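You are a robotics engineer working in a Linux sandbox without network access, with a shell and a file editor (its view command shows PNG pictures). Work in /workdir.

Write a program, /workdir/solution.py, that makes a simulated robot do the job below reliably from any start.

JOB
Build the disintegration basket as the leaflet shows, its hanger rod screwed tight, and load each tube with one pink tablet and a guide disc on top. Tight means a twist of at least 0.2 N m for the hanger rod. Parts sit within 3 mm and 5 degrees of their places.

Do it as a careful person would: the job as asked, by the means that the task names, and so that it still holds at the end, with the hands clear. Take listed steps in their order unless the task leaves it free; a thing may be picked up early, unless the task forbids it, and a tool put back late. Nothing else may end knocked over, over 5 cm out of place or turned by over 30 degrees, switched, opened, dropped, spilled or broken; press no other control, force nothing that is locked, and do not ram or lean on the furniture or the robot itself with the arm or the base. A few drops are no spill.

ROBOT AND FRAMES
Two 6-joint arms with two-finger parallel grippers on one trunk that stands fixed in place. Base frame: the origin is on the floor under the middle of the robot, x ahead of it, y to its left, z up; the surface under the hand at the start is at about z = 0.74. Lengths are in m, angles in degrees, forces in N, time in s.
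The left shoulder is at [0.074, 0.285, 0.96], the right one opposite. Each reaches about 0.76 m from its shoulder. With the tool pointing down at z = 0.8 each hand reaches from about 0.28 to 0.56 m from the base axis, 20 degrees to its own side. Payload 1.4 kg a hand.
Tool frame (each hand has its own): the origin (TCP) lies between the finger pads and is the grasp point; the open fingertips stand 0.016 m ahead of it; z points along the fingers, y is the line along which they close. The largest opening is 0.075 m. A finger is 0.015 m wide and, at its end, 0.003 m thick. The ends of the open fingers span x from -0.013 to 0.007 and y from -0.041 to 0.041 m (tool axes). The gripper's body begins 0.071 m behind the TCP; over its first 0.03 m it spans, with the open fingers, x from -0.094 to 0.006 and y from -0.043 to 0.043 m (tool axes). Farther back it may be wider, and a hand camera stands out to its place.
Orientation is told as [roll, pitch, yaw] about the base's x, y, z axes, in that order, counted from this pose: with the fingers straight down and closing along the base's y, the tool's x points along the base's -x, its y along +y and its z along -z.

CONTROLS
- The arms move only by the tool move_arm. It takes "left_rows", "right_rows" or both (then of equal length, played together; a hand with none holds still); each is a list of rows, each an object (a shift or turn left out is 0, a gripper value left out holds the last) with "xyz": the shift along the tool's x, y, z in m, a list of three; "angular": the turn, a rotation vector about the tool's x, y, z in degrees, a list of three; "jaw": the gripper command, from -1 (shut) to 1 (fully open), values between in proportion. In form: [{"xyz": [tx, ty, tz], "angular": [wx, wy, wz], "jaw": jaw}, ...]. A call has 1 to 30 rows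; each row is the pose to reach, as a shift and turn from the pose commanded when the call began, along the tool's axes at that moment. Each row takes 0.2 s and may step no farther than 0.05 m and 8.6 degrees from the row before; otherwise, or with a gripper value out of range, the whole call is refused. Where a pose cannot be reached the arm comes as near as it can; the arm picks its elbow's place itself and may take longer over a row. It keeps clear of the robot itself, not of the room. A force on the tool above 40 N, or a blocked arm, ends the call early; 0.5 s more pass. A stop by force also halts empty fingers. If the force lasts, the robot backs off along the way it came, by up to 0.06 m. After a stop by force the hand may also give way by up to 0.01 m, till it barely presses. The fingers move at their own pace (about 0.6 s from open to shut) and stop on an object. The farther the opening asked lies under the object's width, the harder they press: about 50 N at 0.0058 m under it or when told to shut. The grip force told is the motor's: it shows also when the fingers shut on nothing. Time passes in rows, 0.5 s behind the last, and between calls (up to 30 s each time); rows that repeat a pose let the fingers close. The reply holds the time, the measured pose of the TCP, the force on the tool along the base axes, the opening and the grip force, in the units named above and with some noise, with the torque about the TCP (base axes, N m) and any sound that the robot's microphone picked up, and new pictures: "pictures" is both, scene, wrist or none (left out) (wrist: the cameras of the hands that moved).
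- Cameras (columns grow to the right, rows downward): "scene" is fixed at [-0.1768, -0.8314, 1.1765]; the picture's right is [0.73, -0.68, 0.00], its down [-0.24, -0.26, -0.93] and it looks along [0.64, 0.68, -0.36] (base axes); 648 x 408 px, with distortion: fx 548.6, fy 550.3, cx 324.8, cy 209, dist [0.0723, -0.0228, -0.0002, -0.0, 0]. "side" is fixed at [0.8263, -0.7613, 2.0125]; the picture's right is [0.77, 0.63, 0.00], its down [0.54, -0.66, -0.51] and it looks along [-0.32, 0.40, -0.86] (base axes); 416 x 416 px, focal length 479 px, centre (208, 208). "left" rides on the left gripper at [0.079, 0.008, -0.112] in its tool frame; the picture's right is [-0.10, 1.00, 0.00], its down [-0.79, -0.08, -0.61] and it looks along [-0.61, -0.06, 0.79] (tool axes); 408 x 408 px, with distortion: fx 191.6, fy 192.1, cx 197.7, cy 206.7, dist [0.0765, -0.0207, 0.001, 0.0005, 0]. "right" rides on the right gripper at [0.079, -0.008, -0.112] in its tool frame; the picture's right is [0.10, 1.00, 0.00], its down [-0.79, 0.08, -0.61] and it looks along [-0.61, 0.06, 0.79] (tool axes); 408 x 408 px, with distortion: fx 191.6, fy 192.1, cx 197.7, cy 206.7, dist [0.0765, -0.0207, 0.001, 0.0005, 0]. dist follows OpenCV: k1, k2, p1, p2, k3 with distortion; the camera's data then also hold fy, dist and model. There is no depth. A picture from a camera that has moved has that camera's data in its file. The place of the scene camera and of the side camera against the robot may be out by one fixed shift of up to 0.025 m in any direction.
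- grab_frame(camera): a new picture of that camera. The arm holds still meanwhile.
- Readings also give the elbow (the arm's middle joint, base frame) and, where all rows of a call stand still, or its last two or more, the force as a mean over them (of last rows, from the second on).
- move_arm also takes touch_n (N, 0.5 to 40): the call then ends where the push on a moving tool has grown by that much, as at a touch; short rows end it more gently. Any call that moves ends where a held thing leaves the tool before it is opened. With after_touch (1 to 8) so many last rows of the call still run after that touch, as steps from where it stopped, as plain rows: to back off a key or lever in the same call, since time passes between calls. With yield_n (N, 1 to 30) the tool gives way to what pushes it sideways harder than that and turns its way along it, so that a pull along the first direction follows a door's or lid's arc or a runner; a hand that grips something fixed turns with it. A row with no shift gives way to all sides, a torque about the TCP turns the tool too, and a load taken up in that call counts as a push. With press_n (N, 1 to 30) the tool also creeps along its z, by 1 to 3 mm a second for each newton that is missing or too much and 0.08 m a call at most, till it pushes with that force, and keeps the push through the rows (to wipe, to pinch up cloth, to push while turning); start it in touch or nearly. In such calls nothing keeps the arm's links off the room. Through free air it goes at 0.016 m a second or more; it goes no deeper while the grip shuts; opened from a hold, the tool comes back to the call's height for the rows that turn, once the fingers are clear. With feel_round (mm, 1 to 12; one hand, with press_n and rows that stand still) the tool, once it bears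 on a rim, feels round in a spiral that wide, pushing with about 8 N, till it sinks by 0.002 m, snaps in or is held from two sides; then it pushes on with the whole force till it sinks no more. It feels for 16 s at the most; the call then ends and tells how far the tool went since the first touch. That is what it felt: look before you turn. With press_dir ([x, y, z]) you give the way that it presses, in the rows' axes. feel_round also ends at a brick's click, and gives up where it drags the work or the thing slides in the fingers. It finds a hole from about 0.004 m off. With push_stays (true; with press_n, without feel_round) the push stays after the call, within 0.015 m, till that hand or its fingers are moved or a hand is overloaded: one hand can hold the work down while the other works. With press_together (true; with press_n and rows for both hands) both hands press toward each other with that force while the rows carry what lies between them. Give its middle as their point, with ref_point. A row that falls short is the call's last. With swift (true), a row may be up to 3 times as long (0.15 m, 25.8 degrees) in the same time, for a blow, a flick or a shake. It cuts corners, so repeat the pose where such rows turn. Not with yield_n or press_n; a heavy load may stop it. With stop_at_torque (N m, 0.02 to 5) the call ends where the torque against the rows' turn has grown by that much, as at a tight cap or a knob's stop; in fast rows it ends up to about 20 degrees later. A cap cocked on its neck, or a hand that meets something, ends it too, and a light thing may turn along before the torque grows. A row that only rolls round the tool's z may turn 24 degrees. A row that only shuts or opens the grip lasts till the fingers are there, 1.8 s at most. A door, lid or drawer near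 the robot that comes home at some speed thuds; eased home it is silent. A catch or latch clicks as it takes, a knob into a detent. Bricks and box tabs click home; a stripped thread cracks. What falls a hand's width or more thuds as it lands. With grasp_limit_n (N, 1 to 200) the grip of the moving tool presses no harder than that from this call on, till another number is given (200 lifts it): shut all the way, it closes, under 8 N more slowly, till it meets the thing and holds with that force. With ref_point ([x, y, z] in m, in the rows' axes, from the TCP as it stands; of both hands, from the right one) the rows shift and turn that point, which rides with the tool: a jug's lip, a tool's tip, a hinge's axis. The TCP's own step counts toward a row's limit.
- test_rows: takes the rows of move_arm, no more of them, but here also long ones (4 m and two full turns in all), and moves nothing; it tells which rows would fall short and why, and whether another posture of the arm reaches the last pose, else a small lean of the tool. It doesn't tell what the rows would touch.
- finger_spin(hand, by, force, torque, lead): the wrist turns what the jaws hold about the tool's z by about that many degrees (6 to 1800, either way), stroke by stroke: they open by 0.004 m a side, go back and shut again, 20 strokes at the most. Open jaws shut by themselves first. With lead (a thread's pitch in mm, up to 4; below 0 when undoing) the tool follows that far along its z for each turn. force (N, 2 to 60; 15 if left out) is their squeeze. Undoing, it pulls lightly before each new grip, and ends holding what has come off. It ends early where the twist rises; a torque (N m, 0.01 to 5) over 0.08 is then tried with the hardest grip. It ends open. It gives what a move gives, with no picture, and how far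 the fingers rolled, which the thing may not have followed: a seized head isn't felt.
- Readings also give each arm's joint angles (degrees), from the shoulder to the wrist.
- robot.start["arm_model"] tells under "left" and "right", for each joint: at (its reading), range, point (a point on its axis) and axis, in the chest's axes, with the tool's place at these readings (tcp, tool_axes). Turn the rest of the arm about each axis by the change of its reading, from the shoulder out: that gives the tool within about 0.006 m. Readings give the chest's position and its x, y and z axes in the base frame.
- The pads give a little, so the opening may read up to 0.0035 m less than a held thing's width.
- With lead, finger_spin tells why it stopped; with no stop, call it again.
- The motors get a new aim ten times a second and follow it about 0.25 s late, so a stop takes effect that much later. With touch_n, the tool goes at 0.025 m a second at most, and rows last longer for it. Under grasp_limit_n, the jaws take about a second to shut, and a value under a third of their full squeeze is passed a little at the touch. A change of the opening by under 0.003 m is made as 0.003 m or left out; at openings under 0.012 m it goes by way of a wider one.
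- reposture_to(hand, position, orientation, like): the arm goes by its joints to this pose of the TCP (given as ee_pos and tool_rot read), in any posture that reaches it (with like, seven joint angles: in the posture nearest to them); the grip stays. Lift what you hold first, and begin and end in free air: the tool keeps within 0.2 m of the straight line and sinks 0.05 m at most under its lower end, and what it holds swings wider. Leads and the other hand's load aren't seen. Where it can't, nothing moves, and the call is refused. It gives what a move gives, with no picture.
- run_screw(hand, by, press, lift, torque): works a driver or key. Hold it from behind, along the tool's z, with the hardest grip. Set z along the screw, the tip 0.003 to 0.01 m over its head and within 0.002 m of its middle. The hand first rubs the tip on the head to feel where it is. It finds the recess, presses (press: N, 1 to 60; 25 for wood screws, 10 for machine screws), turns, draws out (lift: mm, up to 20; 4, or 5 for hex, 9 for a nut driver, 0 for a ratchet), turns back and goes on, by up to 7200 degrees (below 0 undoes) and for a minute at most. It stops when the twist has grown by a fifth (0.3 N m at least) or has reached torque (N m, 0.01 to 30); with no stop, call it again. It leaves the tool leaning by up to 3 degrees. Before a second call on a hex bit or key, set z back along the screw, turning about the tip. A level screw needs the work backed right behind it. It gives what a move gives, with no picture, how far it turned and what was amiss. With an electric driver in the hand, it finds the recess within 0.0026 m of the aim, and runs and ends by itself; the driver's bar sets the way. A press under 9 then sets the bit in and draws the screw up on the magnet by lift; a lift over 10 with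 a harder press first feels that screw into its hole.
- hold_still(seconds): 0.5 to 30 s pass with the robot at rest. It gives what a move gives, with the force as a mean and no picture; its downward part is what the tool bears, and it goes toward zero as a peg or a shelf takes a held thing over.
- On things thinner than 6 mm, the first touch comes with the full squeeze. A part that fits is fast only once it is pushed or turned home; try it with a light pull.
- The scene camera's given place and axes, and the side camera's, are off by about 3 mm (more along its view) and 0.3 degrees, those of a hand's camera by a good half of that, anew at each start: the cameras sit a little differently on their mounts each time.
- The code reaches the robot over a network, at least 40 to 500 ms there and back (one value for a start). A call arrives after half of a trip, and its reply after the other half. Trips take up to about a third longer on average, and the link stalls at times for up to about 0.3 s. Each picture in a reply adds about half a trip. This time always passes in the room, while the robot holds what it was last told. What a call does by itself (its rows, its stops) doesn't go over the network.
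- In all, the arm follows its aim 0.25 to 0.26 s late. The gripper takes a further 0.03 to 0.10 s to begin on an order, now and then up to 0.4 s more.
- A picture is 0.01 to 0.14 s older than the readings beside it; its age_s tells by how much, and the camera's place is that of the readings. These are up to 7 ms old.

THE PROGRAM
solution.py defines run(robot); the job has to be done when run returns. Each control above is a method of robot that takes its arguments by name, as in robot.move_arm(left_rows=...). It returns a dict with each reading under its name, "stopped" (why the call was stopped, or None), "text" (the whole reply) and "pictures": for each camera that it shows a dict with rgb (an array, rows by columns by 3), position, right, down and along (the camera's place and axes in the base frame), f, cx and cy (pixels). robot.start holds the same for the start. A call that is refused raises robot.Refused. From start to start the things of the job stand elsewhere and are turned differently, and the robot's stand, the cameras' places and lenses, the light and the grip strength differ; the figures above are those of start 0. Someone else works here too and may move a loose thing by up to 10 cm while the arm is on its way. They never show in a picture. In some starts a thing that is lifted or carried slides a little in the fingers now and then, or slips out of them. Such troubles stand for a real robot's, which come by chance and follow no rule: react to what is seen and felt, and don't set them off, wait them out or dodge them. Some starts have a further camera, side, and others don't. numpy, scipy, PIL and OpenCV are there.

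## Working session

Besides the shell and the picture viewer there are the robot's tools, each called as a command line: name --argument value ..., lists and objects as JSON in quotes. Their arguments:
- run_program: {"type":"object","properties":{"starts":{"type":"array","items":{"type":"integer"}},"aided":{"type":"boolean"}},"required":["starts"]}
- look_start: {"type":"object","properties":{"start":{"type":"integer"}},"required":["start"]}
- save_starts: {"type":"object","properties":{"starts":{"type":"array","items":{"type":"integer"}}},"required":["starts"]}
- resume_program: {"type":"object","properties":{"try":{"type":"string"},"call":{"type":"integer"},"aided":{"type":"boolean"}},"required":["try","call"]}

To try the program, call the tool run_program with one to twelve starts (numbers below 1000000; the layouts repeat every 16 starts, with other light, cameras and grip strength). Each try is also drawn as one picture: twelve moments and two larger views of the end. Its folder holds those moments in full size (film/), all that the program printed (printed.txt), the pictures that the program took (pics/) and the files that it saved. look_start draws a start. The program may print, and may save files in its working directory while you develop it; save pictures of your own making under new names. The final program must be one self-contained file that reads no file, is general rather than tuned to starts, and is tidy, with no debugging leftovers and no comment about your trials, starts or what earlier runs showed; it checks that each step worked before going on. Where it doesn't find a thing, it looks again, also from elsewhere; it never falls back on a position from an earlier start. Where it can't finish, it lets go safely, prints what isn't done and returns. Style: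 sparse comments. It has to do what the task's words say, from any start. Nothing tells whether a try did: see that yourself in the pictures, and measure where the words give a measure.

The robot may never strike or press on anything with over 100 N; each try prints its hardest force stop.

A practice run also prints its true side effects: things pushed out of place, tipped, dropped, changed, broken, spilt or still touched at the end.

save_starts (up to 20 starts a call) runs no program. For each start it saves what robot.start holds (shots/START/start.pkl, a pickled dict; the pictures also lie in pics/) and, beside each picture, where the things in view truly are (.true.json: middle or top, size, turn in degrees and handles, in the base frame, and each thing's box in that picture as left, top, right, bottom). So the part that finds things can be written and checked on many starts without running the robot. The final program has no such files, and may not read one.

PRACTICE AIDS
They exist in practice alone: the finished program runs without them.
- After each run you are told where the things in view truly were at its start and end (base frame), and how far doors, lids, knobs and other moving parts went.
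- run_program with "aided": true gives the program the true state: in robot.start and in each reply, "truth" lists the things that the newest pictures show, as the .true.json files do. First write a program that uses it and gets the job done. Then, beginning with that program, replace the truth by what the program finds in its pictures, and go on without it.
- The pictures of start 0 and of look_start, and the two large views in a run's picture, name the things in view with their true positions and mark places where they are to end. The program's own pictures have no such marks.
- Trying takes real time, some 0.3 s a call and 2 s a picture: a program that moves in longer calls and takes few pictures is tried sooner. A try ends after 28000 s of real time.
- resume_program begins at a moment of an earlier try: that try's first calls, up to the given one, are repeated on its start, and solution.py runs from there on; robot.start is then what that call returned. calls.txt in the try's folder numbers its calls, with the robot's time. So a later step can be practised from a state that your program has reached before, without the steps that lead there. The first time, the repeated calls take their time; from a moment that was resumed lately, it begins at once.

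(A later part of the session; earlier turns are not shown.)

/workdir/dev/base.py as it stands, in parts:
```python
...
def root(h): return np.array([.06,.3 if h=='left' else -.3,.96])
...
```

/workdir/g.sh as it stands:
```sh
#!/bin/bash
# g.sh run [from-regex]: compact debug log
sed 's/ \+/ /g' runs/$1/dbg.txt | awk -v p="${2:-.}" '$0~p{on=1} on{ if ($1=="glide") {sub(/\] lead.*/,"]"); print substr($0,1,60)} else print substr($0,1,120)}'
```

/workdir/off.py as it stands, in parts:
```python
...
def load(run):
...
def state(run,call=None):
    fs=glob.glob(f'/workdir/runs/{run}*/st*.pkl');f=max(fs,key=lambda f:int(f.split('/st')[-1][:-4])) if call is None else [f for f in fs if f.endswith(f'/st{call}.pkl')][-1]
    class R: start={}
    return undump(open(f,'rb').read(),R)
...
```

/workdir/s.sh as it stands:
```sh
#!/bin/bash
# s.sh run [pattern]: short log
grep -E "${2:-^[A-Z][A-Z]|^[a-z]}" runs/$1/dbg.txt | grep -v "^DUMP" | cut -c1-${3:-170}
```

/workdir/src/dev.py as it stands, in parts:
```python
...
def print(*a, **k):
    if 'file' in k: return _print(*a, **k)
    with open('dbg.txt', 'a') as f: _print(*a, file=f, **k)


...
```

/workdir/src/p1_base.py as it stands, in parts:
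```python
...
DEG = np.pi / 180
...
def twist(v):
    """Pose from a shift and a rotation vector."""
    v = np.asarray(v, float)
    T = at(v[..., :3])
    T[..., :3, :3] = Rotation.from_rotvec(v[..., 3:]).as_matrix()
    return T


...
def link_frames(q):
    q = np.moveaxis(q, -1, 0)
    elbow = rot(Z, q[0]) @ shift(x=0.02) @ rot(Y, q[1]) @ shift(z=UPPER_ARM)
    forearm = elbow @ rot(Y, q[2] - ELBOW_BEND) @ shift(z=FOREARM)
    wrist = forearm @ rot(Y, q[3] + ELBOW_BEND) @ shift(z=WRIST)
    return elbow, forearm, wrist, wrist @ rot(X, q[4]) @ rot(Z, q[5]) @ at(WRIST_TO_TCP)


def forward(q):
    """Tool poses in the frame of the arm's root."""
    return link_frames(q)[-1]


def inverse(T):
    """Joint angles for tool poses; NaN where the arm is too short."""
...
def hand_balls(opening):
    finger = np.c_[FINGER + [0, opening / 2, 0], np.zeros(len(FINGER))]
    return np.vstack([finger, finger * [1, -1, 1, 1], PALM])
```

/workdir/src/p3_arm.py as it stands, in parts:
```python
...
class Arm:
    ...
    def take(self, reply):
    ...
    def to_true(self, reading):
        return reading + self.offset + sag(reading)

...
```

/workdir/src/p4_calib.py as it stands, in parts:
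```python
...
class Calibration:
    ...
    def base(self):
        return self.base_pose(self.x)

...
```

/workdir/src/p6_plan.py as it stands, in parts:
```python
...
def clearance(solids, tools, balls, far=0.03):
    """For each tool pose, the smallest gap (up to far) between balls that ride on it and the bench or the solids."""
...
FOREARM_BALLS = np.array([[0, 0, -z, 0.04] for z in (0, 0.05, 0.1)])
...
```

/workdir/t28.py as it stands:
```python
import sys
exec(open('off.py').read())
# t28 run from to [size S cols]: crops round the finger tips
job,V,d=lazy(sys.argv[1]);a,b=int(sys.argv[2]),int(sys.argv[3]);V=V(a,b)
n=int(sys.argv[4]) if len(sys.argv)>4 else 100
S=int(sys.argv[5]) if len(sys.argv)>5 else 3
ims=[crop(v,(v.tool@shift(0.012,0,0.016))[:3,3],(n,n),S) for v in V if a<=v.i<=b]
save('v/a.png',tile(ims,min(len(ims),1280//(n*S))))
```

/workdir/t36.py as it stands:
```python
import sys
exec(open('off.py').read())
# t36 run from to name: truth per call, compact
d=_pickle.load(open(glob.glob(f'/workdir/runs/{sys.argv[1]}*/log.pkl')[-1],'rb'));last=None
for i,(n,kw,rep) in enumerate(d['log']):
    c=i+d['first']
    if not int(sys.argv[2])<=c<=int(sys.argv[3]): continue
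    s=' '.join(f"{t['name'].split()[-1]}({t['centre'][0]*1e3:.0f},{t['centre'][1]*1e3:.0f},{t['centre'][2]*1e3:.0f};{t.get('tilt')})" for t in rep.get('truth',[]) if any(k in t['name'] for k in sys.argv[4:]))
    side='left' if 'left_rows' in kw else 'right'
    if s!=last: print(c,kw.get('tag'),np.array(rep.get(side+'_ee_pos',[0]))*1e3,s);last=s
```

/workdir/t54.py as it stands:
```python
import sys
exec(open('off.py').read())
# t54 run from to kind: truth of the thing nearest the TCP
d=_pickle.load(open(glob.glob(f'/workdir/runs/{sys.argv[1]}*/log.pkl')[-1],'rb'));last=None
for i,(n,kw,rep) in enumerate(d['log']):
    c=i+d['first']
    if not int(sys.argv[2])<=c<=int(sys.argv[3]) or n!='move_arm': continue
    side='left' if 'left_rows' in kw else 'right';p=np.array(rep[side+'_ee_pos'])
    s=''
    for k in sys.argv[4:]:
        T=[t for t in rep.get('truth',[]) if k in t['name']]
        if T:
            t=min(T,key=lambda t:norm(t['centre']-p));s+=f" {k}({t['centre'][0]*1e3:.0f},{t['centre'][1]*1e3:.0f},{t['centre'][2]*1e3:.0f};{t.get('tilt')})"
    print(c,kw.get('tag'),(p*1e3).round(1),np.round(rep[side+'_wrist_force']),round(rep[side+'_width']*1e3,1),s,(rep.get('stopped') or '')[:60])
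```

```bash
cd /workdir; ./s.sh 034_start53 '^[A-Z][A-Z]' 120 | sed 's/ \+/ /g' | grep -v "^STROKE" | head -120
```

```text
FETCH tablet [ 713.38 -257.07 743.05] None call 31
DRAG tablet [ 713.38 -257.07 743.05] 0 inf ()
FETCH tablet [ 713.38 -257.07 743.05] None call 31
DRAG tablet [ 713.38 -257.07 743.05] 0 inf ()
DRAG tablet [475.1 -58.47 743.05] 79 6.09845515175318 ('right', array([-16.67, 24.94, 0. ]), array([ 27.27, 44.59,
FETCH tablet [475.1 -58.47 743.05] None call 31
DRAG tablet [475.56 -61.77 743.03] 77 6.306091487452572 ('left', array([-16.67, 24.94, 0. ]), array([-41.44, 53.19,
FETCH tablet [475.56 -61.77 743.03] None call 65
TUBE 4 [707.56 23.06 753.21] None call 97
FETCH tube [707.56 23.06 753.21] None call 97
DRAG tube [707.56 23.06 753.21] 22 10.591594435604735 ('left', array([-74.64, -7.31, 0. ]), array([-18.75, 80.34, 
TUBE 4 [739.53 156.5 752.75] None call 129
FETCH tube [739.53 156.5 752.75] ('left', 18.8, 53, 37) call 129
SETBACK the tube is not where it was call 132
TUBE 4 [740.61 156.59 752.75] None call 147
FETCH tube [740.61 156.59 752.75] ('left', 17.3, 45, 48) call 147
TUBE 4 [372.74 -90.01 778.98] ('right', 3.3, True, 35, 35) call 173
TUBE 5 [432.05 53.84 778.96] ('right', 6.4, True, 40, 40) call 234
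TUBE 0 [371.29 134.68 779. ] ('left', 3.5, True, 35, 35) call 281
TUBE 1 [ 663.9 -143.46 778.89] ('right', 4.4, True, 40, 40) call 316
TUBE 2 [578.5 340.48 778.8 ] ('left', 5.8, True, 40, 40) call 354
TUBE 3 [647.89 13.04 753.09] ('left', 9.9, False, 49, 40) call 386
TUBE 3 [371.07 89.68 779. ] ('right', 6.0, True, 40, 40) call 414
TOP PLATE 0 [469.14 266.78 749.28] ('left', 4.3, True, 35, 35) call 461
ROD 0 [ 651.78 -272.66 830. ] ('right', 5.2, True, 35, 35) call 519
TABLET 2 [ 405.22 -365.99 743.19] ('right', 4.5, True, 30, 30) call 654
TABLET 1 [451.05 -46.53 743.12] ('left', 4.9, True, 30, 30) call 676
TABLET 3 [ 370.64 -235.65 743.09] ('right', 5.2, True, 30, 30) call 701
TABLET 5 [ 348.52 -412.26 743.01] ('right', 5.4, True, 30, 30) call 729
SETBACK the right arm was stopped: stopped in row 3 (right hand): the force on the tool passed its limit at 40 N (the re
TABLET 5 [ 348.49 -412.22 743.14] ('right', 5.4, True, 30, 30) call 755
TABLET 0 [ 369.39 -475.3 743.02] ('right', 5.9, True, 30, 30) call 776
TABLET 4 [ 712.9 -256.36 743.13] None call 801
DRAG tablet [ 712.9 -256.36 743.13] 29 10.204940771498084 ('right', array([-33.33, 49.89, 0. ]), array([ 12.08, 8
FETCH tablet [ 712.9 -256.36 743.13] None call 801
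TABLET 4 [ 714.66 -257.1 743.07] None call 829
FETCH tablet [ 714.66 -257.1 743.07] ('right', 11.4, 43, 43) call 829
TABLET 4 [ 369.73 -180.32 743.25] ('right', 6.3, True, 30, 30) call 855
DISC 2 [ 546.96 -309.06 758.89] ('right', 6.2, True, 30, 30) call 875
DISC 5 [ 539.5 -400.87 758.97] ('right', 7.3, True, 30, 30) call 933
DISC 1 [ 543.1 -354.96 758.79] ('right', 7.7, True, 30, 30) call 972
DISC 3 [ 549.6 -263.04 758.84] ('right', 8.8, True, 30, 30) call 1003
DISC 4 [ 552.86 -217.09 758.77] ('right', 12.2, True, 40, 40) call 1103
SETBACK the disc was missed call 1120
DISC 4 [ 536.45 -446.76 758.84] ('right', 12.2, True, 40, 40) call 1136
SETBACK the disc does not go in call 1208
DISC 0 [ 371.67 -177.16 744.76] ('left', 10.0, True, 40, 40) call 1239
SETBACK the disc was missed call 1260
DISC 0 [ 369.02 -180.15 744.88] ('left', 10.1, True, 40, 40) call 1278
SETBACK the disc was missed call 1299
DISC 0 [ 374.07 -193.43 744.9 ] ('left', 10.1, True, 40, 40) call 1317
SETBACK the disc was missed call 1338
DISC 0 [ 381.81 -207.45 744.92] ('left', 10.1, True, 40, 40) call 1356
SETBACK the disc was missed call 1378
DISC 0 [ 381.85 -207.36 744.9 ] ('left', 10.2, True, 40, 40) call 1396
DISC 4 [ 553.01 -211.34 758.83] ('right', 12.3, True, 40, 40) call 1438
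SETBACK the disc was missed call 1461
DISC 4 [ 568.36 -201.74 750.95] ('right', 13.8, True, 40, 40) call 1479
SETBACK the disc was missed call 1502
DISC 4 [ 562.9 -171.51 744.92] ('right', 12.5, True, 40, 40) call 1520
SETBACK the disc does not go in call 1592
DISC 4 [ 367.69 -179.53 744.95] ('right', 12.6, True, 40, 40) call 1619
DRAG disc [ 367.69 -179.53 744.95] 102 4.346489987851304 ('right', array([-16.67, -24.94, 0. ]), array([ 16.4 , 20.
FETCH disc [ 367.69 -179.53 744.95] None call 1619
DISC 4 [ 358.83 -192.24 744.97] ('right', 12.4, True, 40, 40) call 1650
SETBACK the disc was missed call 1672
DISC 4 [ 373.8 -187.71 744.97] ('right', 12.6, True, 40, 40) call 1690
SETBACK the disc was missed call 1711
DISC 4 [ 386.01 -186.62 745. ] ('right', 12.4, True, 40, 40) call 1729
SETBACK the disc was missed call 1751
DISC 4 [ 395.97 -183.63 744.94] ('right', 12.9, True, 40, 40) call 1769
SETBACK the disc does not go in call 1828
DISC 4 [ 370.5 -179.54 744.88] ('right', 16.2, True, 40, 40) call 1855
SETBACK the left arm was stopped: left hand out of reach, approached as far as the arm can call 1856
DISC 4 [ 370.75 -179.74 744.94] ('right', 16.5, True, 40, 40) call 1873
DRAG disc [ 370.75 -179.74 744.94] 102 4.37576766931705 ('right', array([-16.67, 24.94, 0. ]), array([ 22.93, 33.3
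FETCH disc [ 370.75 -179.74 744.94] None call 1873
DISC 4 [ 357.47 -162.79 744.91] ('right', 16.0, True, 40, 40) call 1903
SETBACK the disc does not go in call 1987
DISC 4 [ 374.99 -177.63 744.85] ('right', 14.8, True, 40, 40) call 2014
SETBACK the disc was missed call 2033
DISC 4 [ 385.59 -173.81 744.87] ('right', 14.8, True, 40, 40) call 2051
SETBACK the disc was missed call 2070
DISC 4 [ 395.49 -164.21 744.99] ('right', 14.4, True, 40, 40) call 2088
SETBACK the disc was missed call 2107
DISC 4 [ 402.62 -160.02 744.79] ('right', 14.8, True, 40, 40) call 2125
SETBACK the disc was missed call 2146
DISC 4 [ 408.93 -150.33 744.87] ('right', 14.8, True, 40, 40) call 2164
SETBACK the disc was missed call 2183
DISC 4 [ 413.62 -141.22 744.85] ('right', 14.8, True, 40, 40) call 2201
SETBACK the disc was missed call 2222
DISC 4 [ 421.05 -132.26 744.77] ('right', 14.7, True, 40, 40) call 2240
SETBACK the disc was missed call 2259
DISC 4 [ 430.27 -121.61 744.93] ('right', 14.4, True, 40, 40) call 2277
SETBACK the disc was missed call 2300
DISC 4 [ 439.06 -117.83 744.85] ('right', 14.7, True, 40, 40) call 2318
SETBACK the disc does not go in call 2438
DISC 4 [ 370.22 -179.7 744.96] ('right', 13.0, True, 40, 40) call 2465
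SETBACK the disc was missed call 2487
DISC 4 [ 380.64 -179.47 744.79] ('left', 12.8, True, 40, 40) call 2521
SETBACK the disc was missed call 2542
DISC 4 [ 382.44 -190.28 744.86] ('left', 12.7, True, 40, 40) call 2560
SETBACK the disc was missed call 2583
DISC 4 [ 383.34 -190.86 744.89] ('left', 12.7, True, 40, 40) call 2601
DRAG disc [ 383.34 -190.86 744.89] 116 4.37162886585135 ('right', array([ 5.85, 29.42, 0. ]), array([ 17.84, 23.37, 
FETCH disc [ 383.34 -190.86 744.89] None call 2601
```

```bash
cd /workdir && ./s.sh 034_start39 '^[A-Z][A-Z]|seated|  tube |enter|stud|snug' 120 | sed 's/ \+/ /g' | head -70
```

```text
TUBE 5 [405.74 419.33 778.92] ('left', 3.2, True, 35, 35) call 33
 enter [0. 0. 0.] [ 1.42 -0.08 -7.34]
 tube 0.79 19 [-0.99 -0.33 -0.98] [ 0. -0. -0.]
TUBE 4 [316.22 55.62 778.96] ('left', 4.9, True, 30, 30) call 70
 enter [0. 0. 0.] [ 0.33 -0.99 -7.71]
 tube 1.0 24 [ 1.86 -0.27 -0.34] [ 0. 0. -0.]
TUBE 3 [389.57 159.49 778.85] ('left', 4.0, True, 35, 35) call 103
 enter [0. 0. 0.] [ 0.24 -0.19 -7.93]
 tube 0.79 19 [-0.54 -1.07 -0.9 ] [ 0. -0. -0.]
TUBE 2 [434.65 565.93 778.81] ('left', 3.2, True, 35, 35) call 135
 enter [0. 0. 0.] [ 1.25 -0.77 -7.88]
 tube 0.92 22 [-1.03 -0.15 -0.9 ] [ 0. -0. 0.]
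TUBE 1 [597.97 350.75 787.01] ('left', 4.7, True, 30, 30) call 161
 enter [0. 0. 0.] [ 1.02 0.5 -7.69]
 tube 1.0 24 [ 0.15 0.41 -0.77] [ 0. 0. -0.]
TUBE 0 [622.56 110.48 778.85] ('left', 6.1, True, 40, 40) call 187
SETBACK the tube has turned in the fingers call 217
TUBE 0 [349.23 448.96 778.93] ('left', 6.7, True, 40, 40) call 243
SETBACK the tube has turned in the fingers call 282
TUBE 0 [344.42 447.88 778.86] ('left', 5.9, True, 20, 20) call 315
SETBACK the tube has turned in the fingers call 342
TUBE 0 [328.19 119.21 778.79] ('left', 5.7, True, 40, 40) call 367
SETBACK the tube has turned in the fingers call 407
TUBE 0 [347.25 453.42 752.42] ('left', 12.4, True, 35, 55) call 432
 enter [0. 0. 0.] [-0.16 2.44 -0.44]
 enter [-0. 0. 0.] [-0.42 0.52 -0.79]
 enter [ 0.09 -1. 0. ] [-0.93 1.06 -0.85]
 enter [0.7 0.92 0. ] [1.33 0.12 1.52]
 enter [-1.29 -0.23 0. ] [0.14 0.37 0.46]
 enter [ 1.23 -0.78 0. ] [2. 0.35 1.56]
 enter [-0.42 1.56 0. ] [ 0.25 -0.76 -5.52]
 tube 0.67 16 [-0.28 -0.57 -1.18] [0. 0. 0.]
TOP PLATE 0 [364.25 315.39 749.32] ('left', 3.1, True, 29, 30) call 543
 enter [0. 0. 0.] [-0.59 -0.31 -5.51]
 seated 0.86 [-0.22 0.31 -0.98 -0.28 0.23 0.38]
ROD 0 [525.47 -95.46 830. ] ('left', 5.8, True, 40, 40) call 578
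 enter [0. 0. 0.] [-0.15 0.89 -9.75]
 stud [-2.27 3.19 4.71] 13.5
STROKE 0 0.0244 [0.0, 0.05, 0.09] -0.49313246470061856
STROKE 1 0.0241 [-0.09, -0.02, 0.02] 0.49943753405734537
STROKE 2 0.0243 [-0.11, 0.06, 0.05] 0.40890352207945124
STROKE 3 0.0241 [-0.06, 0.01, 0.04] 0.5959237624252323
STROKE 4 0.0243 [-0.09, 0.03, 0.04] 1.548857600120579
STROKE 5 0.0243 [-0.08, 0.05, 0.1] 0.12015460026004732
STROKE 6 0.0244 [-0.04, 0.16, 0.07] 1.863910323678608
STROKE 7 0.0244 [-0.04, -0.04, 0.1] 0.6800613536385169
STROKE 8 0.0244 [-0.06, 0.06, 0.15] 0.44196339468438595
STROKE 9 0.0244 [-0.11, -0.04, 0.05] 0.07625010205170035
STROKE 10 0.0244 [-0.03, 0.05, 0.08] 1.0715520836498404
STROKE 11 0.0244 [-0.06, -0.01, 0.02] 1.3739768350703452
STROKE 12 0.0244 [-0.12, 0.07, 0.07] -0.6095832312148497
STROKE 13 0.0244 [-0.08, 0.0, 0.05] 1.337012722738451
STROKE 14 0.0244 [-0.06, 0.0, 0.05] 0.8842383007380272
STROKE 15 0.0244 [-0.07, 0.04, 0.1] 0.8476834697845881
 snug 6 0.32
 snug 7 0.36
 snug 8 0.34
 snug 9 0.48
STROKE 16 0.0244 [0.15, 0.02, 0.48] 0.5317782099533153
TABLET 4 [377.82 49.23 743.16] ('left', 4.2, True, 25, 25) call 712
TABLET 1 [302.9 -49.22 743.21] ('left', 4.3, True, 30, 30) call 733
TABLET 2 [ 624.81 -205.32 743.17] ('right', 5.6, True, 35, 35) call 755
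TABLET 0 [580.76 8.08 743.19] ('left', 5.7, True, 30, 30) call 781
SETBACK the top plate is not in its place call 798
SETBACK the top plate is not in its place call 829
SETBACK the top plate is not in its place call 846
SETBACK the top plate is not in its place call 864
SETBACK the top plate is not in its place call 882
SETBACK the top plate is not in its place call 900
SETBACK the top plate is not in its place call 918
```

View /workdir/runs/034_start39/film.png

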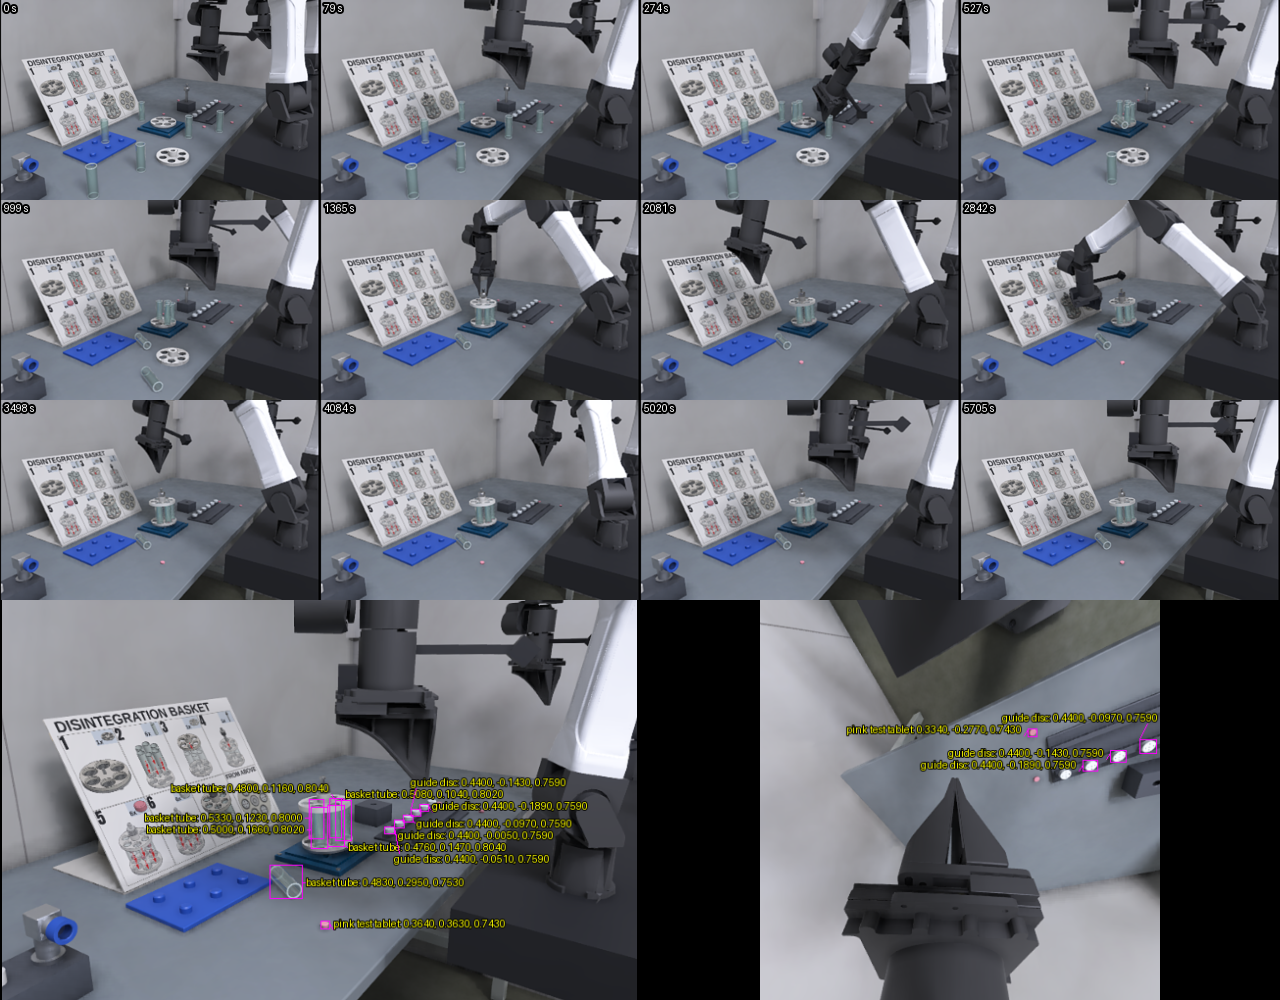

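```bash
cd /workdir && python t54.py 034_start39 778 830 tablet tube | cut -c1-150; ./g.sh 034_start39 "call 781" | head -50
```

```text
778 low [470.6 132.6 874.1] [2. 2. 1.] 17.8  tablet(473,125,763;0) tube(473,124,799;0) 
779 low [471.4 131.5 902.6] [-3. -3. -1.] 17.8  tablet(473,125,763;0) tube(473,124,799;0) 
780 down [413.6 212.5 845.1] [0. 0. 0.] 0.0  tablet(474,156,763;0) tube(474,155,799;0) 
781 down [417.1 211.2 843.4] [-1. -2.  0.] 0.0  tablet(474,156,763;0) tube(474,155,799;0) 
782 hover [ 424.5 -311.3 1000.8] [9. 0. 4.] 0.0  tablet(334,-277,743;0) tube(499,109,799;0) 
783 hover [ 245.  -401.8  996.5] [ 2. -0.  1.] 0.0  tablet(334,-277,743;0) tube(499,109,799;0) 
784 hover [578.6  26.5 805. ] [-10.   6.   1.] 22.3  tablet(575,16,743;0) tube(526,124,799;0) 
785 hover [573.9  25.8 790. ] [-2.  2. -1.] 22.3  tablet(575,16,743;0) tube(526,124,799;0) 
786 hover [575.5  21.3 769.4] [ 8. -5. -1.] 22.3  tablet(575,16,743;0) tube(526,124,799;0) 
787 hover [589.2  15.8 787.5] [-17.  10.   1.] 22.3  tablet(575,16,743;0) tube(526,124,799;0) 
788 hover [578.5  23.5 752.8] [ 7. -4. -0.] 22.3  tablet(575,16,743;0) tube(526,124,799;0) 
790 at [580.4  22.5 763. ] [0. 0. 0.] 22.3  tablet(575,16,743;0) tube(526,124,799;0) 
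791 at [580.7  22.3 760.1] [-1.  0.  1.] 22.3  tablet(575,16,743;0) tube(526,124,799;0) 
792 at [580.8  22.  755.8] [-1. -0.  0.] 22.3  tablet(575,16,743;0) tube(526,124,799;0) 
793 at [581.5  21.7 750.8] [-2.  0.  1.] 22.3  tablet(575,16,743;0) tube(526,124,799;0) 
795 at [583.6  21.2 751. ] [ 7. -4.  1.] 11.1  tablet(578,16,743;1) tube(526,124,799;0) 
796 at [583.7  21.9 790.7] [ 8. -4.  0.] 11.1  tablet(573,19,782;1) tube(526,124,799;0) 
797 gate [518.6 170.5 914.7] [-7.  2.  2.] 11.2  tablet(480,177,866;4) tube(508,157,832;32) 
798 gate [483.  182.1 876.1] [0. 0. 0.] 11.2  tablet(485,177,869;8) tube(500,166,802;5) 
799 low [485.7 180.4 907.9] [-2.  1. -2.] 11.2  tablet(487,175,901;8) tube(500,166,802;5) 
800 gate [335.3 370.2 793.2] [ 0.  0. -1.] 11.2  tablet(340,375,787;7) tube(483,295,753;90) 
801 gate [362.8 362.2 793.8] [-1.  0. -0.] 11.2  tablet(368,366,790;2) tube(483,295,753;90) 
802 low [366.3 360.7 783.3] [-1.  0. -0.] 11.2  tablet(372,364,779;2) tube(483,295,753;90) 
803 low [364.3 361.4 770.9] [1. 0. 1.] 11.2  tablet(370,364,767;2) tube(483,295,753;90) 
804 low [364.5 361.5 766.3] [ 0. -0.  2.] 11.2  tablet(371,364,762;2) tube(483,295,753;90) 
805 low [363.4 362.1 761.9] [ 0. -1.  1.] 11.2  tablet(370,365,758;2) tube(483,295,753;90) 
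806 low [363.5 364.  761.9] [-0. -1.  2.] 11.2  tablet(370,367,758;2) tube(483,295,753;90) 
807 low [363.6 362.7 762.6] [-1.  0.  2.] 11.2  tablet(370,366,759;1) tube(483,295,753;90) 
808 low [363.7 360.8 762.5] [-1.  1.  1.] 11.2  tablet(370,365,759;2) tube(483,295,753;90) 
810 low [360.8 362.  752.7] [ 1. -1.  2.] 11.2  tablet(367,364,749;1) tube(483,295,753;90) 
811 low [360.7 361.9 752.4] [ 1. -0.  0.] 22.2  tablet(367,364,743;0) tube(483,295,753;90) 
812 low [358.3 361.5 787.6] [ 0. -0. -2.] 22.2  tablet(367,364,743;0) tube(483,295,753;90) 
813 low [284.7 383.4 982.2] [-0.  1. -0.] 0.0  tablet(367,364,743;0) tube(483,295,753;90) 
814 low [299.4 272.3 982.8] [0. 2. 0.] 0.0  tablet(367,364,743;0) tube(476,147,804;5) 
815 low [253.5 157.4 983.1] [-1.  2. -0.] 0.0  tablet(471,150,769;5) tube(476,147,804;5) 
816 low [382.3  30.6 980.3] [-8.  6. -4.] 0.0  tablet(475,118,769;5) tube(480,116,804;5) 
817 low [447.8 135.3 977.9] [2. 0. 0.] 0.0  tablet(471,150,769;5) tube(476,147,804;5) 
818 low [479.8 262.5 978.7] [-3.  1. -2.] 0.0  tablet(471,150,769;5) tube(500,166,802;5) 
819 low [466.7 407.5 978.9] [2. 1. 0.] 0.0  tablet(367,364,743;0) tube(483,295,753;90) 
820 low [ 214.1  395.1 1002.2] [0. 0. 1.] 0.0  tablet(367,364,743;0) tube(483,295,753;90) 
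821 low [ 316.8 -381.8  976.1] [0. 1. 1.] 0.0  tablet(334,-277,743;0) tube(508,104,802;5) 
822 low [ 326.6 -256.8  977.2] [-1.  0. -1.] 0.0  tablet(334,-277,743;0) tube(480,116,804;5) 
823 low [ 268.5 -130.1  977.7] [-1. -1. -0.] 0.0  tablet(334,-277,743;0) tube(480,116,804;5) 
824 low [395.3   1.7 983.3] [1. 2. 1.] 0.0  tablet(475,118,769;5) tube(480,116,804;5) 
825 low [ 468.5 -110.7  982.3] [-4. -1. -1.] 0.0  tablet(475,118,769;5) tube(508,104,802;5) 
826 low [ 507.1 -245.6  980.9] [-1.  1. -0.] 0.0  tablet(334,-277,743;0) tube(508,104,802;5) 
827 low [ 498.8 -402.6  981.2] [ 1. -0. -0.] 0.0  tablet(334,-277,743;0) tube(508,104,802;5) 
828 down [542.4 127.9 941.4] [-8. -9. -3.] 0.0  tablet(527,126,764;5) tube(533,123,800;5) 
829 down [456.7 246.3 868.9] [ 2.  3. -0.] 0.0  tablet(471,150,769;5) tube(500,166,802;5) 
830 down [ 455.1 -301.9  990.1] [2. 0. 0.] 0.0  tablet(334,-277,743;0) tube(508,104,802;5) 
TABLET 0 [580.76 8.08 743.19] ('left', 5.7, True, 30, 30) call 781
 go right 3 -0.005 [ 243. -402. 1000.] [-30. -5. 106. 80. -0. -0.]
 go left 3 -0.0013 [577. 9. 794.] [-30. 73. 35. 43. -4. -9.]
 sight tablet 0.96 27 [ 4.15 -2.54 0. ]
 glide [-3.93 0.86 -9.79 0.74 1.97 -0.17]
 glide [ 8.58 -5.82 20. -1.64 -2.62 -0.23]
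 glide [-2.12 0.82 -9.11 0.52 1.08 -0.24]
 sight tablet 0.68 38 [ 0.07 -0.37 0.18]
 glide [-0.27 0.37 1.28 0.04 0.09 -0.01]
 glide [ 0.05 0.22 1.37 0.04 0.09 -0.01]
 glide [ 0.29 0.18 -0.9 -0.01 0. 0.01]
 glide [ 0.96 -0.13 2.12 -0.05 -0.09 0.01]
 tips -2.584152624069527 [ 0.96 -0.13 -3.88]
 width 0.0111 22.3
 glide [-0.49 -0.22 -2.88 0. -0. -0.07]
 go left 3 -0.001 [507. 164. 902.] [-17. 30. 88. 33. -3. -6.]
 load [4. 0.44] [-0.63 -0.02 -0.42] [ 0.01 0.6 -0.01]
 top plate 0.1 17 [ 0.5 -1.14 0.19] [-0.04 0.05 -0.23]
SETBACK the top plate is not in its place call 798
DUMP 798
 glide [ 2.33 -1.89 -2.19 0.06 0.19 -0.1 ]
 go left 2 -0.002 [375. 360. 799.] [ 10. 14. 139. -2. -0. 0.]
 load [4. 0.5] [-0.02 0.04 -0. ] [-0.01 -0.01 0.01]
 glide [ 2.48 -0.62 1.33 0.09 -0.35 0.15]
 glide [ 0.73 -0.88 -0.28 0.08 -0.24 0.16]
 glide [ 0.99 -0.87 0.09 0.09 -0.33 0.14]
 glide [ 0. -0.74 -0.38 0.1 -0.32 0.05]
 glide [ 0.12 1.29 -0.38 0.21 -0.32 0.1 ]
 glide [-0.03 1.25 0.36 0.22 -0.42 0.14]
 glide [ 0. -0.43 0.26 0.11 -0.42 0.15]
 load [4. 0.5] [-0.03 0. -0.01] [-0. -0.08 0. ]
 glide [-0.04 -0.31 -0.22 0.12 -0.31 -0.05]
 glide [-2.55 -0.44 -3.32 0. 0.05 -0. ]
 go left 2 -0.005 [296. 386. 980.] [19. 8. 97. 76. -0. -0.]
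 go left 2 -0.005 [307. 265. 980.] [-8. 8. 97. 76. 0. 0.]
 go left 2 -0.002 [254. 141. 980.] [-38. 7. 97. 76. 1. 0.]
 go left 2 -0.002 [381. 12. 980.] [-41. 36. 57. 72. 1. 0.]
 go left 2 -0.005 [451. 122. 980.] [-24. 36. 57. 72. 1. 0.]
 go left 2 -0.005 [487. 254. 980.] [-6. 36. 57. 72. 0. 0.]
 go left 2 -0.005 [477. 407. 980.] [14. 36. 57. 72. -0. -0.]
 go left 2 -0.005 [ 223. 402. 1000.] [ 30. -5. 106. 80. -0. -0.]
 go right 2 -0.005 [ 316. -386. 980.] [-19. 8. 97. 76. -0. -0.]
 go right 2 -0.005 [ 328. -265. 980.] [ 8. 8. 97. 76. -1. -0.]
 go right 2 -0.005 [ 274. -142. 980.] [38. 7. 97. 76. -1. -1.]
 go right 2 -0.005 [401. -12. 980.] [41. 36. 57. 72. -1. -0.]
 go right 2 -0.005 [ 471. -122. 980.] [24. 36. 57. 72. -1. -0.]
 go right 2 -0.005 [ 508. -255. 980.] [ 6. 36. 57. 72. -1. -0.]
 go right 2 -0.005 [ 498. -407. 980.] [-14. 36. 57. 72. -0. -0.]
tablet [(0.93, 376, 359, 745), (0.85, 336, -283, 741), (0.81, 442, -293, 742)]
disc [(0.96, 445, -11, 756), (0.94, 445, -57, 756), (0.9, 444, -104, 756), (0.83, 443, -150, 756), (0.83, 443, -196, 756
```

```bash
cd /workdir && cat > t66.py <<'E'
import sys
exec(open('off.py').read())
run,st,c=sys.argv[1],int(sys.argv[2]),int(sys.argv[3])
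job=state(run,st);d=_pickle.load(open(glob.glob(f'/workdir/runs/{run}*/log.pkl')[-1],'rb'))
n,kw,rep=d['log'][c-d['first']];side='left' if 'left_rows' in kw else 'right';arm=job.arms[side=='right']
arm.take(d['log'][c-d['first']-1][2]);T0=forward(arm.reading)
print(rep['text'][-400:] if rep['stopped'] else '', rep.get('heard'),'dt',rep['time']-d['log'][c-d['first']-1][2]['time'])
sol=[s for t in job.fitted for s in t.solids]
print('base',job.base[:3,3])
for r in kw[side+'_rows']:
    T=T0@twist(np.r_[r['xyz'],np.array(r['angular'])*DEG]);q=arm.to_true(inverse(T));fr=[arm.root@f for f in link_frames(q[None])]
    print((fr[3][0,:3,3]*1e3).round(),(q/DEG).round(),'hand',(clearance(sol,fr[3],hand_balls(.011),.1)*1e3).round(),'fore',(clearance(sol,fr[1],FOREARM_BALLS,.1)*1e3).round(),'wrist',(fr[2][0,:3,3]*1e3).round(),(fr[1][0,:3,3]*1e3).round())
E
python t66.py 034_start39 781 797; python t66.py 034_start39 781 798;  grep -n "force on the tool\|40 N" runs/034_start39/dbg.txt | cut -c1-200; sed -n 790,800p runs/034_start39/calls.txt
```

```text
 None dt 3.5
base [0.51 0.13 0.77]
[588.  31. 829.] [-27.  68.  36.  45.  -4.  -8.] hand [35.] fore [100.] wrist [542.  47. 994.] [ 508.   64. 1058.]
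[584.  56. 860.] [-25.  60.  47.  43.  -4.  -8.] hand [44.] fore [100.] wrist [ 535.   72. 1025.] [ 500.   88. 1088.]
[574.  82. 888.] [-23.  51.  57.  40.  -3.  -7.] hand [45.] fore [100.] wrist [ 522.   98. 1052.] [ 485.  113. 1114.]
[558. 109. 913.] [-21.  42.  67.  38.  -3.  -7.] hand [43.] fore [100.] wrist [ 504.  125. 1075.] [ 465.  139. 1137.]
[537. 137. 933.] [-19.  33.  77.  36.  -3.  -6.] hand [33.] fore [100.] wrist [ 480.  152. 1095.] [ 440.  165. 1155.]
[512. 163. 948.] [-17.  25.  87.  33.  -2.  -6.] hand [39.] fore [100.] wrist [ 452.  177. 1108.] [ 410.  190. 1169.]
[511. 166. 925.] [-17.  28.  87.  33.  -2.  -5.] hand [22.] fore [100.] wrist [ 459.  178. 1088.] [ 420.  189. 1151.]
[510. 169. 902.] [-16.  30.  87.  33.  -2.  -5.] hand [16.] fore [100.] wrist [ 466.  179. 1068.] [ 430.  189. 1132.]
[510. 169. 902.] [-16.  30.  87.  33.  -2.  -5.] hand [16.] fore [100.] wrist [ 466.  179. 1068.] [ 430.  189. 1132.]
[509. 167. 902.] [-17.  30.  87.  33.  -2.  -5.] hand [14.] fore [100.] wrist [ 465.  177. 1068.] [ 429.  187. 1132.]
[508. 164. 902.] [-17.  30.  87.  33.  -3.  -6.] hand [12.] fore [100.] wrist [ 464.  174. 1068.] [ 428.  184. 1132.]
[508. 164. 902.] [-17.  30.  87.  33.  -3.  -6.] hand [12.] fore [100.] wrist [ 464.  174. 1068.] [ 428.  184. 1132.]
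 None dt 2.099999999999909
base [0.51 0.13 0.77]
[509. 169. 902.] [-17.  30.  88.  33.  -2.  -5.] hand [16.] fore [100.] wrist [ 464.  178. 1068.] [ 428.  188. 1132.]
[509. 169. 902.] [-17.  30.  88.  33.  -2.  -5.] hand [16.] fore [100.] wrist [ 464.  178. 1068.] [ 428.  188. 1132.]
[508. 166. 902.] [-17.  30.  88.  33.  -3.  -5.] hand [14.] fore [100.] wrist [ 463.  175. 1068.] [ 427.  186. 1132.]
[507. 164. 902.] [-17.  30.  88.  33.  -3.  -6.] hand [13.] fore [100.] wrist [ 462.  172. 1068.] [ 426.  183. 1132.]
[507. 164. 902.] [-17.  30.  88.  33.  -3.  -6.] hand [13.] fore [100.] wrist [ 462.  172. 1068.] [ 426.  183. 1132.]
1673:   glide [ 0.06 -0.08  2.84 -0.08 -0.35 -0.2 ] lead [-2.33 -0.34  0.48  0.    0.    0.  ] 0.21 [-1.4, 0.1, 0.6] stopped in row 3 (left hand): the force on the tool passed its limit at 40 N (the r
1674:SETBACK the left arm was stopped: stopped in row 3 (left hand): the force on the tool passed its limit at 40 N (the readings are from after the stop); the commanded pose is now the measured one c
790 1793.5 s move_arm
791 1794.9 s move_arm
792 1796.2 s move_arm
793 1797.8 s move_arm
794 1798.2 s grab_frame
795 1801.3 s move_arm
796 1803.5 s move_arm
797 1807.0 s move_arm
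798 1809.1 s move_arm
799 1811.3 s move_arm
800 1814.9 s move_arm
```

```bash
cd /workdir && ./g.sh 034_start39 "call 187" | grep -v glide | head -64 | cut -c1-110; python t54.py 034_start39 195 345 tube | awk '$2=="gate"||$2=="low"' | cut -c1-110 | awk 'NR%4==1' | head -24
```

```text
TUBE 0 [622.56 110.48 778.85] ('left', 6.1, True, 40, 40) call 187
 go left 3 -0.0007 [618. 114. 857.] [-15. 56. 58. 30. 16. 19.]
 sight tube 0.42 40 [ 0.02 -0.31 -1.24]
 sight tube 0.44 84 [ 0.45 -0.42 -0.47]
 tips 64.31320575089444 [-1.09 -0.54 -0.98]
 width 0.0252 26.6
 go left 3 -0.0012 [502. 164. 931.] [-20. 21. 98. 23. -12. -15.]
 slid 38 40 [-2.79 1.37 3.2 ] [-1.2 3.09 1.05]
 load [38. 0.49] [-0.07 1.94 -0.47] [-1.22 -0.01 1.05]
 lower plate 0.71 46 [-0.13 0.06 0.63] [-0.12 -0.08 -0.03]
 slid 21 36 [ 2.48 -0.07 -2.82] [ 0.44 6.86 -0.4 ]
 load [36. 0.49] [ 2.48 -0.07 -2.82] [ 0.44 6.86 -0.4 ]
 lower plate 0.58 54 [-1.08 -0.52 -1.22] [-0.11 0.08 -0.07]
SETBACK the tube has turned in the fingers call 217
DUMP 217
 go left 2 -0.002 [342. 446. 854.] [ 25. -5. 152. -14. -3. -4.]
 slid 44 46 [-1.96 0.06 3.69] [ 0.26 1.07 -0.3 ]
 load [44. 0.57] [-0.33 0.42 0.88] [-0.05 -0.41 0.08]
 slid 42 44 [-2.88 -1.04 2.6 ] [ 0.31 6.87 -0.37]
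 load [42. 0.55] [-0.01 -0.13 0.15] [-0. -0.03 0.01]
 go left 2 -0.0018 [306. 349. 980.] [10. 8. 97. 76. 0. 0.]
 go left 2 -0.005 [299. 227. 980.] [-16. 8. 97. 76. 0. 0.]
 go left 2 -0.002 [228. 113. 980.] [-46. 7. 97. 76. 1. 0.]
 go left 2 -0.002 [334. -33. 980.] [-49. 36. 57. 72. 1. 0.]
 go left 2 -0.005 [420. 64. 980.] [-32. 36. 57. 72. 1. 0.]
 go left 2 -0.005 [475. 190. 980.] [-15. 36. 57. 72. 0. 0.]
 go left 2 -0.005 [488. 343. 980.] [ 5. 36. 57. 72. 0. 0.]
 go left 2 -0.005 [ 223. 402. 1000.] [ 30. -5. 106. 80. -0. -0.]
 go right 2 -0.005 [ 326. -349. 980.] [-10. 8. 97. 76. -0. -0.]
 go right 2 -0.005 [ 319. -228. 980.] [16. 8. 97. 76. -1. -0.]
 go right 2 -0.002 [ 248. -113. 980.] [46. 7. 97. 76. -1. -1.]
 go right 2 -0.002 [355. 33. 980.] [49. 36. 57. 72. -1. -0.]
 go right 2 -0.005 [440. -65. 980.] [32. 36. 57. 72. -1. -0.]
 go right 2 -0.005 [ 496. -191. 980.] [14. 36. 57. 72. -1. -0.]
 go right 2 -0.005 [ 508. -343. 980.] [-5. 36. 57. 72. -0. -0.]
tube [(0.69, 349, 449, 779)]
top plate [(0.91, 365, 315, 749)]
rod [(0.64, 526, -95, 758), (0.34, 863, -20, 759), (0.23, 805, -5, 761)]
tablet [(0.93, 581, 8, 743), (0.91, 303, -49, 744), (0.89, 378, 49, 744), (0.81, 335, -283, 742), (0.8, 441, -
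disc [(0.92, 445, -11, 757), (0.9, 444, -57, 757), (0.9, 443, -150, 756), (0.9, 444, -103, 756), (0.88, 443, -
DUMP 243
TUBE 0 [349.23 448.96 778.93] ('left', 6.7, True, 40, 40) call 243
 go right 2 -0.005 [ 243. -402. 1000.] [-30. -5. 106. 80. -0. -0.]
 go left 2 -0.002 [344. 446. 858.] [ 25. -2. 144. -1. -4. -4.]
 sight tube 0.49 47 [ 2.65 1.6 -1.55]
 sight tube 0.57 109 [0.01 0.01 0.1 ]
 tips 64.35748447889195 [-0.69 0.07 -0.94]
 width 0.025 21.0
 go left 2 -0.002 [501. 165. 931.] [-18. 20. 99. 22. -4. -6.]
 slid 35 37 [-0.52 0.08 2.85] [ 0.06 0.68 -0.05]
 load [35. 0.45] [0.67 0.32 0.51] [-0.04 -0.18 0.03]
 lower plate 0.71 45 [ 0.13 0.38 -0.03] [ 0.02 0.05 -0.03]
 slid 36 37 [2.85 0.43 5.21] [-0.27 -1.47 0.23]
 load [36. 0.5] [ 1.58 0.29 -2.14] [-0.07 3.69 0.05]
 lower plate 0.63 63 [-0.86 -0.18 -0.57] [-0.25 0.21 -0.09]
 slid 32 31 [-0.77 0.11 -1.53] [ 0.31 6.96 -0.31]
 load [32. 0.44] [ 1.46 0.47 -1.91] [-0.12 2.94 0.11]
 lower plate 0.67 65 [-0.54 0.16 -0.33] [-0.22 0.32 -0. ]
SETBACK the tube has turned in the fingers call 282
DUMP 282
 go left 2 -0.002 [342. 446. 855.] [ 25. -5. 151. -12. -4. -4.]
 slid 38 45 [-1.62 -0.5 2.58] [ 0.32 0.89 -0.38]
 load [38. 0.51] [-0.74 -0.18 0.93] [ 0.3 -0.19 -0.29]
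 slid 40 44 [-4.63 -0.65 4.98] [-0.04 7.99 0.11]
202 gate [490.3 179.9 910.3] [-3.  2. -4.] 25.2  tube(492,176,879;4) 
206 low [505.  174.  859.8] [-2. -0.  4.] 25.2  tube(509,167,831;1) 
210 low [509.1 176.3 860.2] [-2.  0.  6.] 25.2  tube(512,170,831;3) 
214 low [511.9 175.  859.5] [0. 1. 6.] 25.2  tube(514,170,831;5) 
219 gate [338.8 439.  845.8] [-0.  1. -1.] 25.0  tube(343,448,819;1) 
223 low [331.5 444.4 813.5] [ 0. -0.  0.] 25.0  tube(336,454,786;1) 
228 low [327.4 440.3 838.1] [-1. -1. -1.] 36.2  tube(338,453,779;0) 
232 low [343.  -18.1 989.5] [-1.  2.  0.] 0.4  tube(473,124,799;0) 
236 low [ 217.4  392.7 1003.8] [1. 1. 2.] 0.4  tube(338,453,779;0) 
240 low [346.7  46.4 986.9] [0. 1. 1.] 0.0  tube(473,124,799;0) 
256 gate [502.9 172.7 929.8] [-0.  0. -1.] 25.0  tube(504,167,900;1) 
260 low [505.1 174.2 859.9] [-1.  0.  6.] 25.0  tube(506,167,831;1) 
264 low [508.8 177.6 860.4] [-2. -0.  7.] 24.9  tube(510,172,831;1) 
268 low [509.5 175.9 860.2] [-2.  2.  6.] 24.9  tube(510,172,831;1) 
273 low [513.  174.4 858.4] [-1.  1.  5.] 24.9  tube(515,170,831;1) 
277 low [510.3 175.  858.3] [-1. -0.  6.] 24.9  tube(512,170,831;1) 
281 low [510.4 175.7 858.7] [-1.  0.  6.] 24.9  tube(511,170,831;1) 
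286 low [331.4 444.1 822.5] [ 1. -1.  0.] 24.9  tube(334,452,795;0) 
290 low [331.2 443.4 813.7] [ 1. -0.  1.] 24.9  tube(334,452,786;0) 
295 low [331.  442.7 813.8] [0. 0. 0.] 24.9  tube(333,452,786;1) 
300 low [282.5 392.2 984.7] [-2. -1. -1.] 0.1  tube(333,452,779;0) 
304 low [396.1  48.1 977.1] [-1.  1. -1.] 0.1  tube(473,124,799;0) 
308 low [ 213.3  396.8 1002.3] [-0.  1.  1.] 0.1  tube(333,452,779;0) 
312 low [410.8 -18.2 986.6] [-3. -1. -2.] 0.0  tube(500,108,799;0) 
```

```bash
cd /workdir && python t36.py 034_start39 186 217 tube | cut -c1-230 | sed -n '1p;8,16p'; ./g.sh 034_start39 "call 187" | sed -n 14,40p | cut -c1-90; python t28.py 034_start39 200 217 200 2
```

```text
186 low [476.4 162.2 857.6] tube(500,108,799;0) tube(473,156,799;0) tube(527,155,799;0) tube(473,124,799;0) tube(615,119,779;0) tube(527,124,799;0)
206 low [505.  174.  859.8] tube(500,108,799;0) tube(473,156,799;0) tube(496,173,779;90) tube(473,124,799;0) tube(509,167,831;1) tube(527,124,799;0)
207 low [505.9 173.8 859.4] tube(500,108,799;0) tube(473,156,799;0) tube(496,174,779;90) tube(473,124,799;0) tube(510,167,831;1) tube(527,124,799;0)
208 low [508.4 174.8 859.3] tube(500,108,799;0) tube(473,156,799;0) tube(496,174,780;89) tube(473,124,799;0) tube(511,167,831;2) tube(527,124,799;0)
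209 low [508.2 175.3 859.6] tube(500,108,799;0) tube(473,156,799;0) tube(497,174,780;88) tube(473,124,799;0) tube(511,170,831;3) tube(527,124,799;0)
210 low [509.1 176.3 860.2] tube(500,108,799;0) tube(473,156,799;0) tube(497,174,781;87) tube(473,124,799;0) tube(512,170,831;3) tube(527,124,799;0)
211 low [509.9 176.1 859.8] tube(500,108,799;0) tube(473,156,799;0) tube(497,174,781;87) tube(473,124,799;0) tube(512,170,831;4) tube(527,124,799;0)
213 low [511.  175.2 860. ] tube(500,108,799;0) tube(473,156,799;0) tube(498,174,781;86) tube(473,124,799;0) tube(513,170,831;4) tube(527,124,799;0)
214 low [511.9 175.  859.5] tube(500,108,799;0) tube(473,156,799;0) tube(498,174,781;86) tube(473,124,799;0) tube(514,170,831;5) tube(527,124,799;0)
216 low [512.1 175.2 859.4] tube(500,108,799;0) tube(473,156,799;0) tube(498,173,781;86) tube(473,124,799;0) tube(514,170,831;5) tube(527,124,799;0)
 tips 64.31320575089444 [-1.09 -0.54 -0.98]
 width 0.0252 26.6
 glide [ -5.4 1.29 -11.29 0.28 0.97 -0.03]
 go left 3 -0.0012 [502. 164. 931.] [-20. 21. 98. 23. -12. -15.]
 slid 38 40 [-2.79 1.37 3.2 ] [-1.2 3.09 1.05]
 load [38. 0.49] [-0.07 1.94 -0.47] [-1.22 -0.01 1.05]
 lower plate 0.71 46 [-0.13 0.06 0.63] [-0.12 -0.08 -0.03]
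 glide [ 1.5 -2.64 4.74 0.28 -0.9 -0.17]
 glide [ 0.91 -1.68 0.8 -0.37 0.09 -0.17]
 glide [10.18 -4.7 11.37 -1.06 -1.94 -0.16]
 glide [11.51 -4.17 16.03 -0.93 -2.15 -0.05]
 glide [13.64 -3.55 19.83 -0.82 -1.96 -0.06]
 glide [13.91 0.47 19.89 0.03 -1.75 0.55]
 glide [14.33 -0.16 20.51 0.06 -1.76 0.15]
 glide [15.22 -0.02 20.09 0.13 -1.76 0.25]
 glide [15.93 -0.4 20.54 0.13 -1.87 0.05]
 glide [16.85 0.22 20.35 0.27 -1.98 0.2 ]
 glide [18.14 -0.42 20.04 0.16 -2.37 0.01]
 glide [18.11 -0.42 20.04 0.16 -2.37 -0.01]
 glide [18.22 -1.17 20. -0. -2.45 -0.12]
 slid 21 36 [ 2.48 -0.07 -2.82] [ 0.44 6.86 -0.4 ]
 load [36. 0.49] [ 2.48 -0.07 -2.82] [ 0.44 6.86 -0.4 ]
 lower plate 0.58 54 [-1.08 -0.52 -1.22] [-0.11 0.08 -0.07]
SETBACK the tube has turned in the fingers call 217
DUMP 217
 glide [-11.11 4.22 -9.45 1.41 3.1 -0.59]
 go left 2 -0.002 [342. 446. 854.] [ 25. -5. 152. -14. -3. -4.]
```

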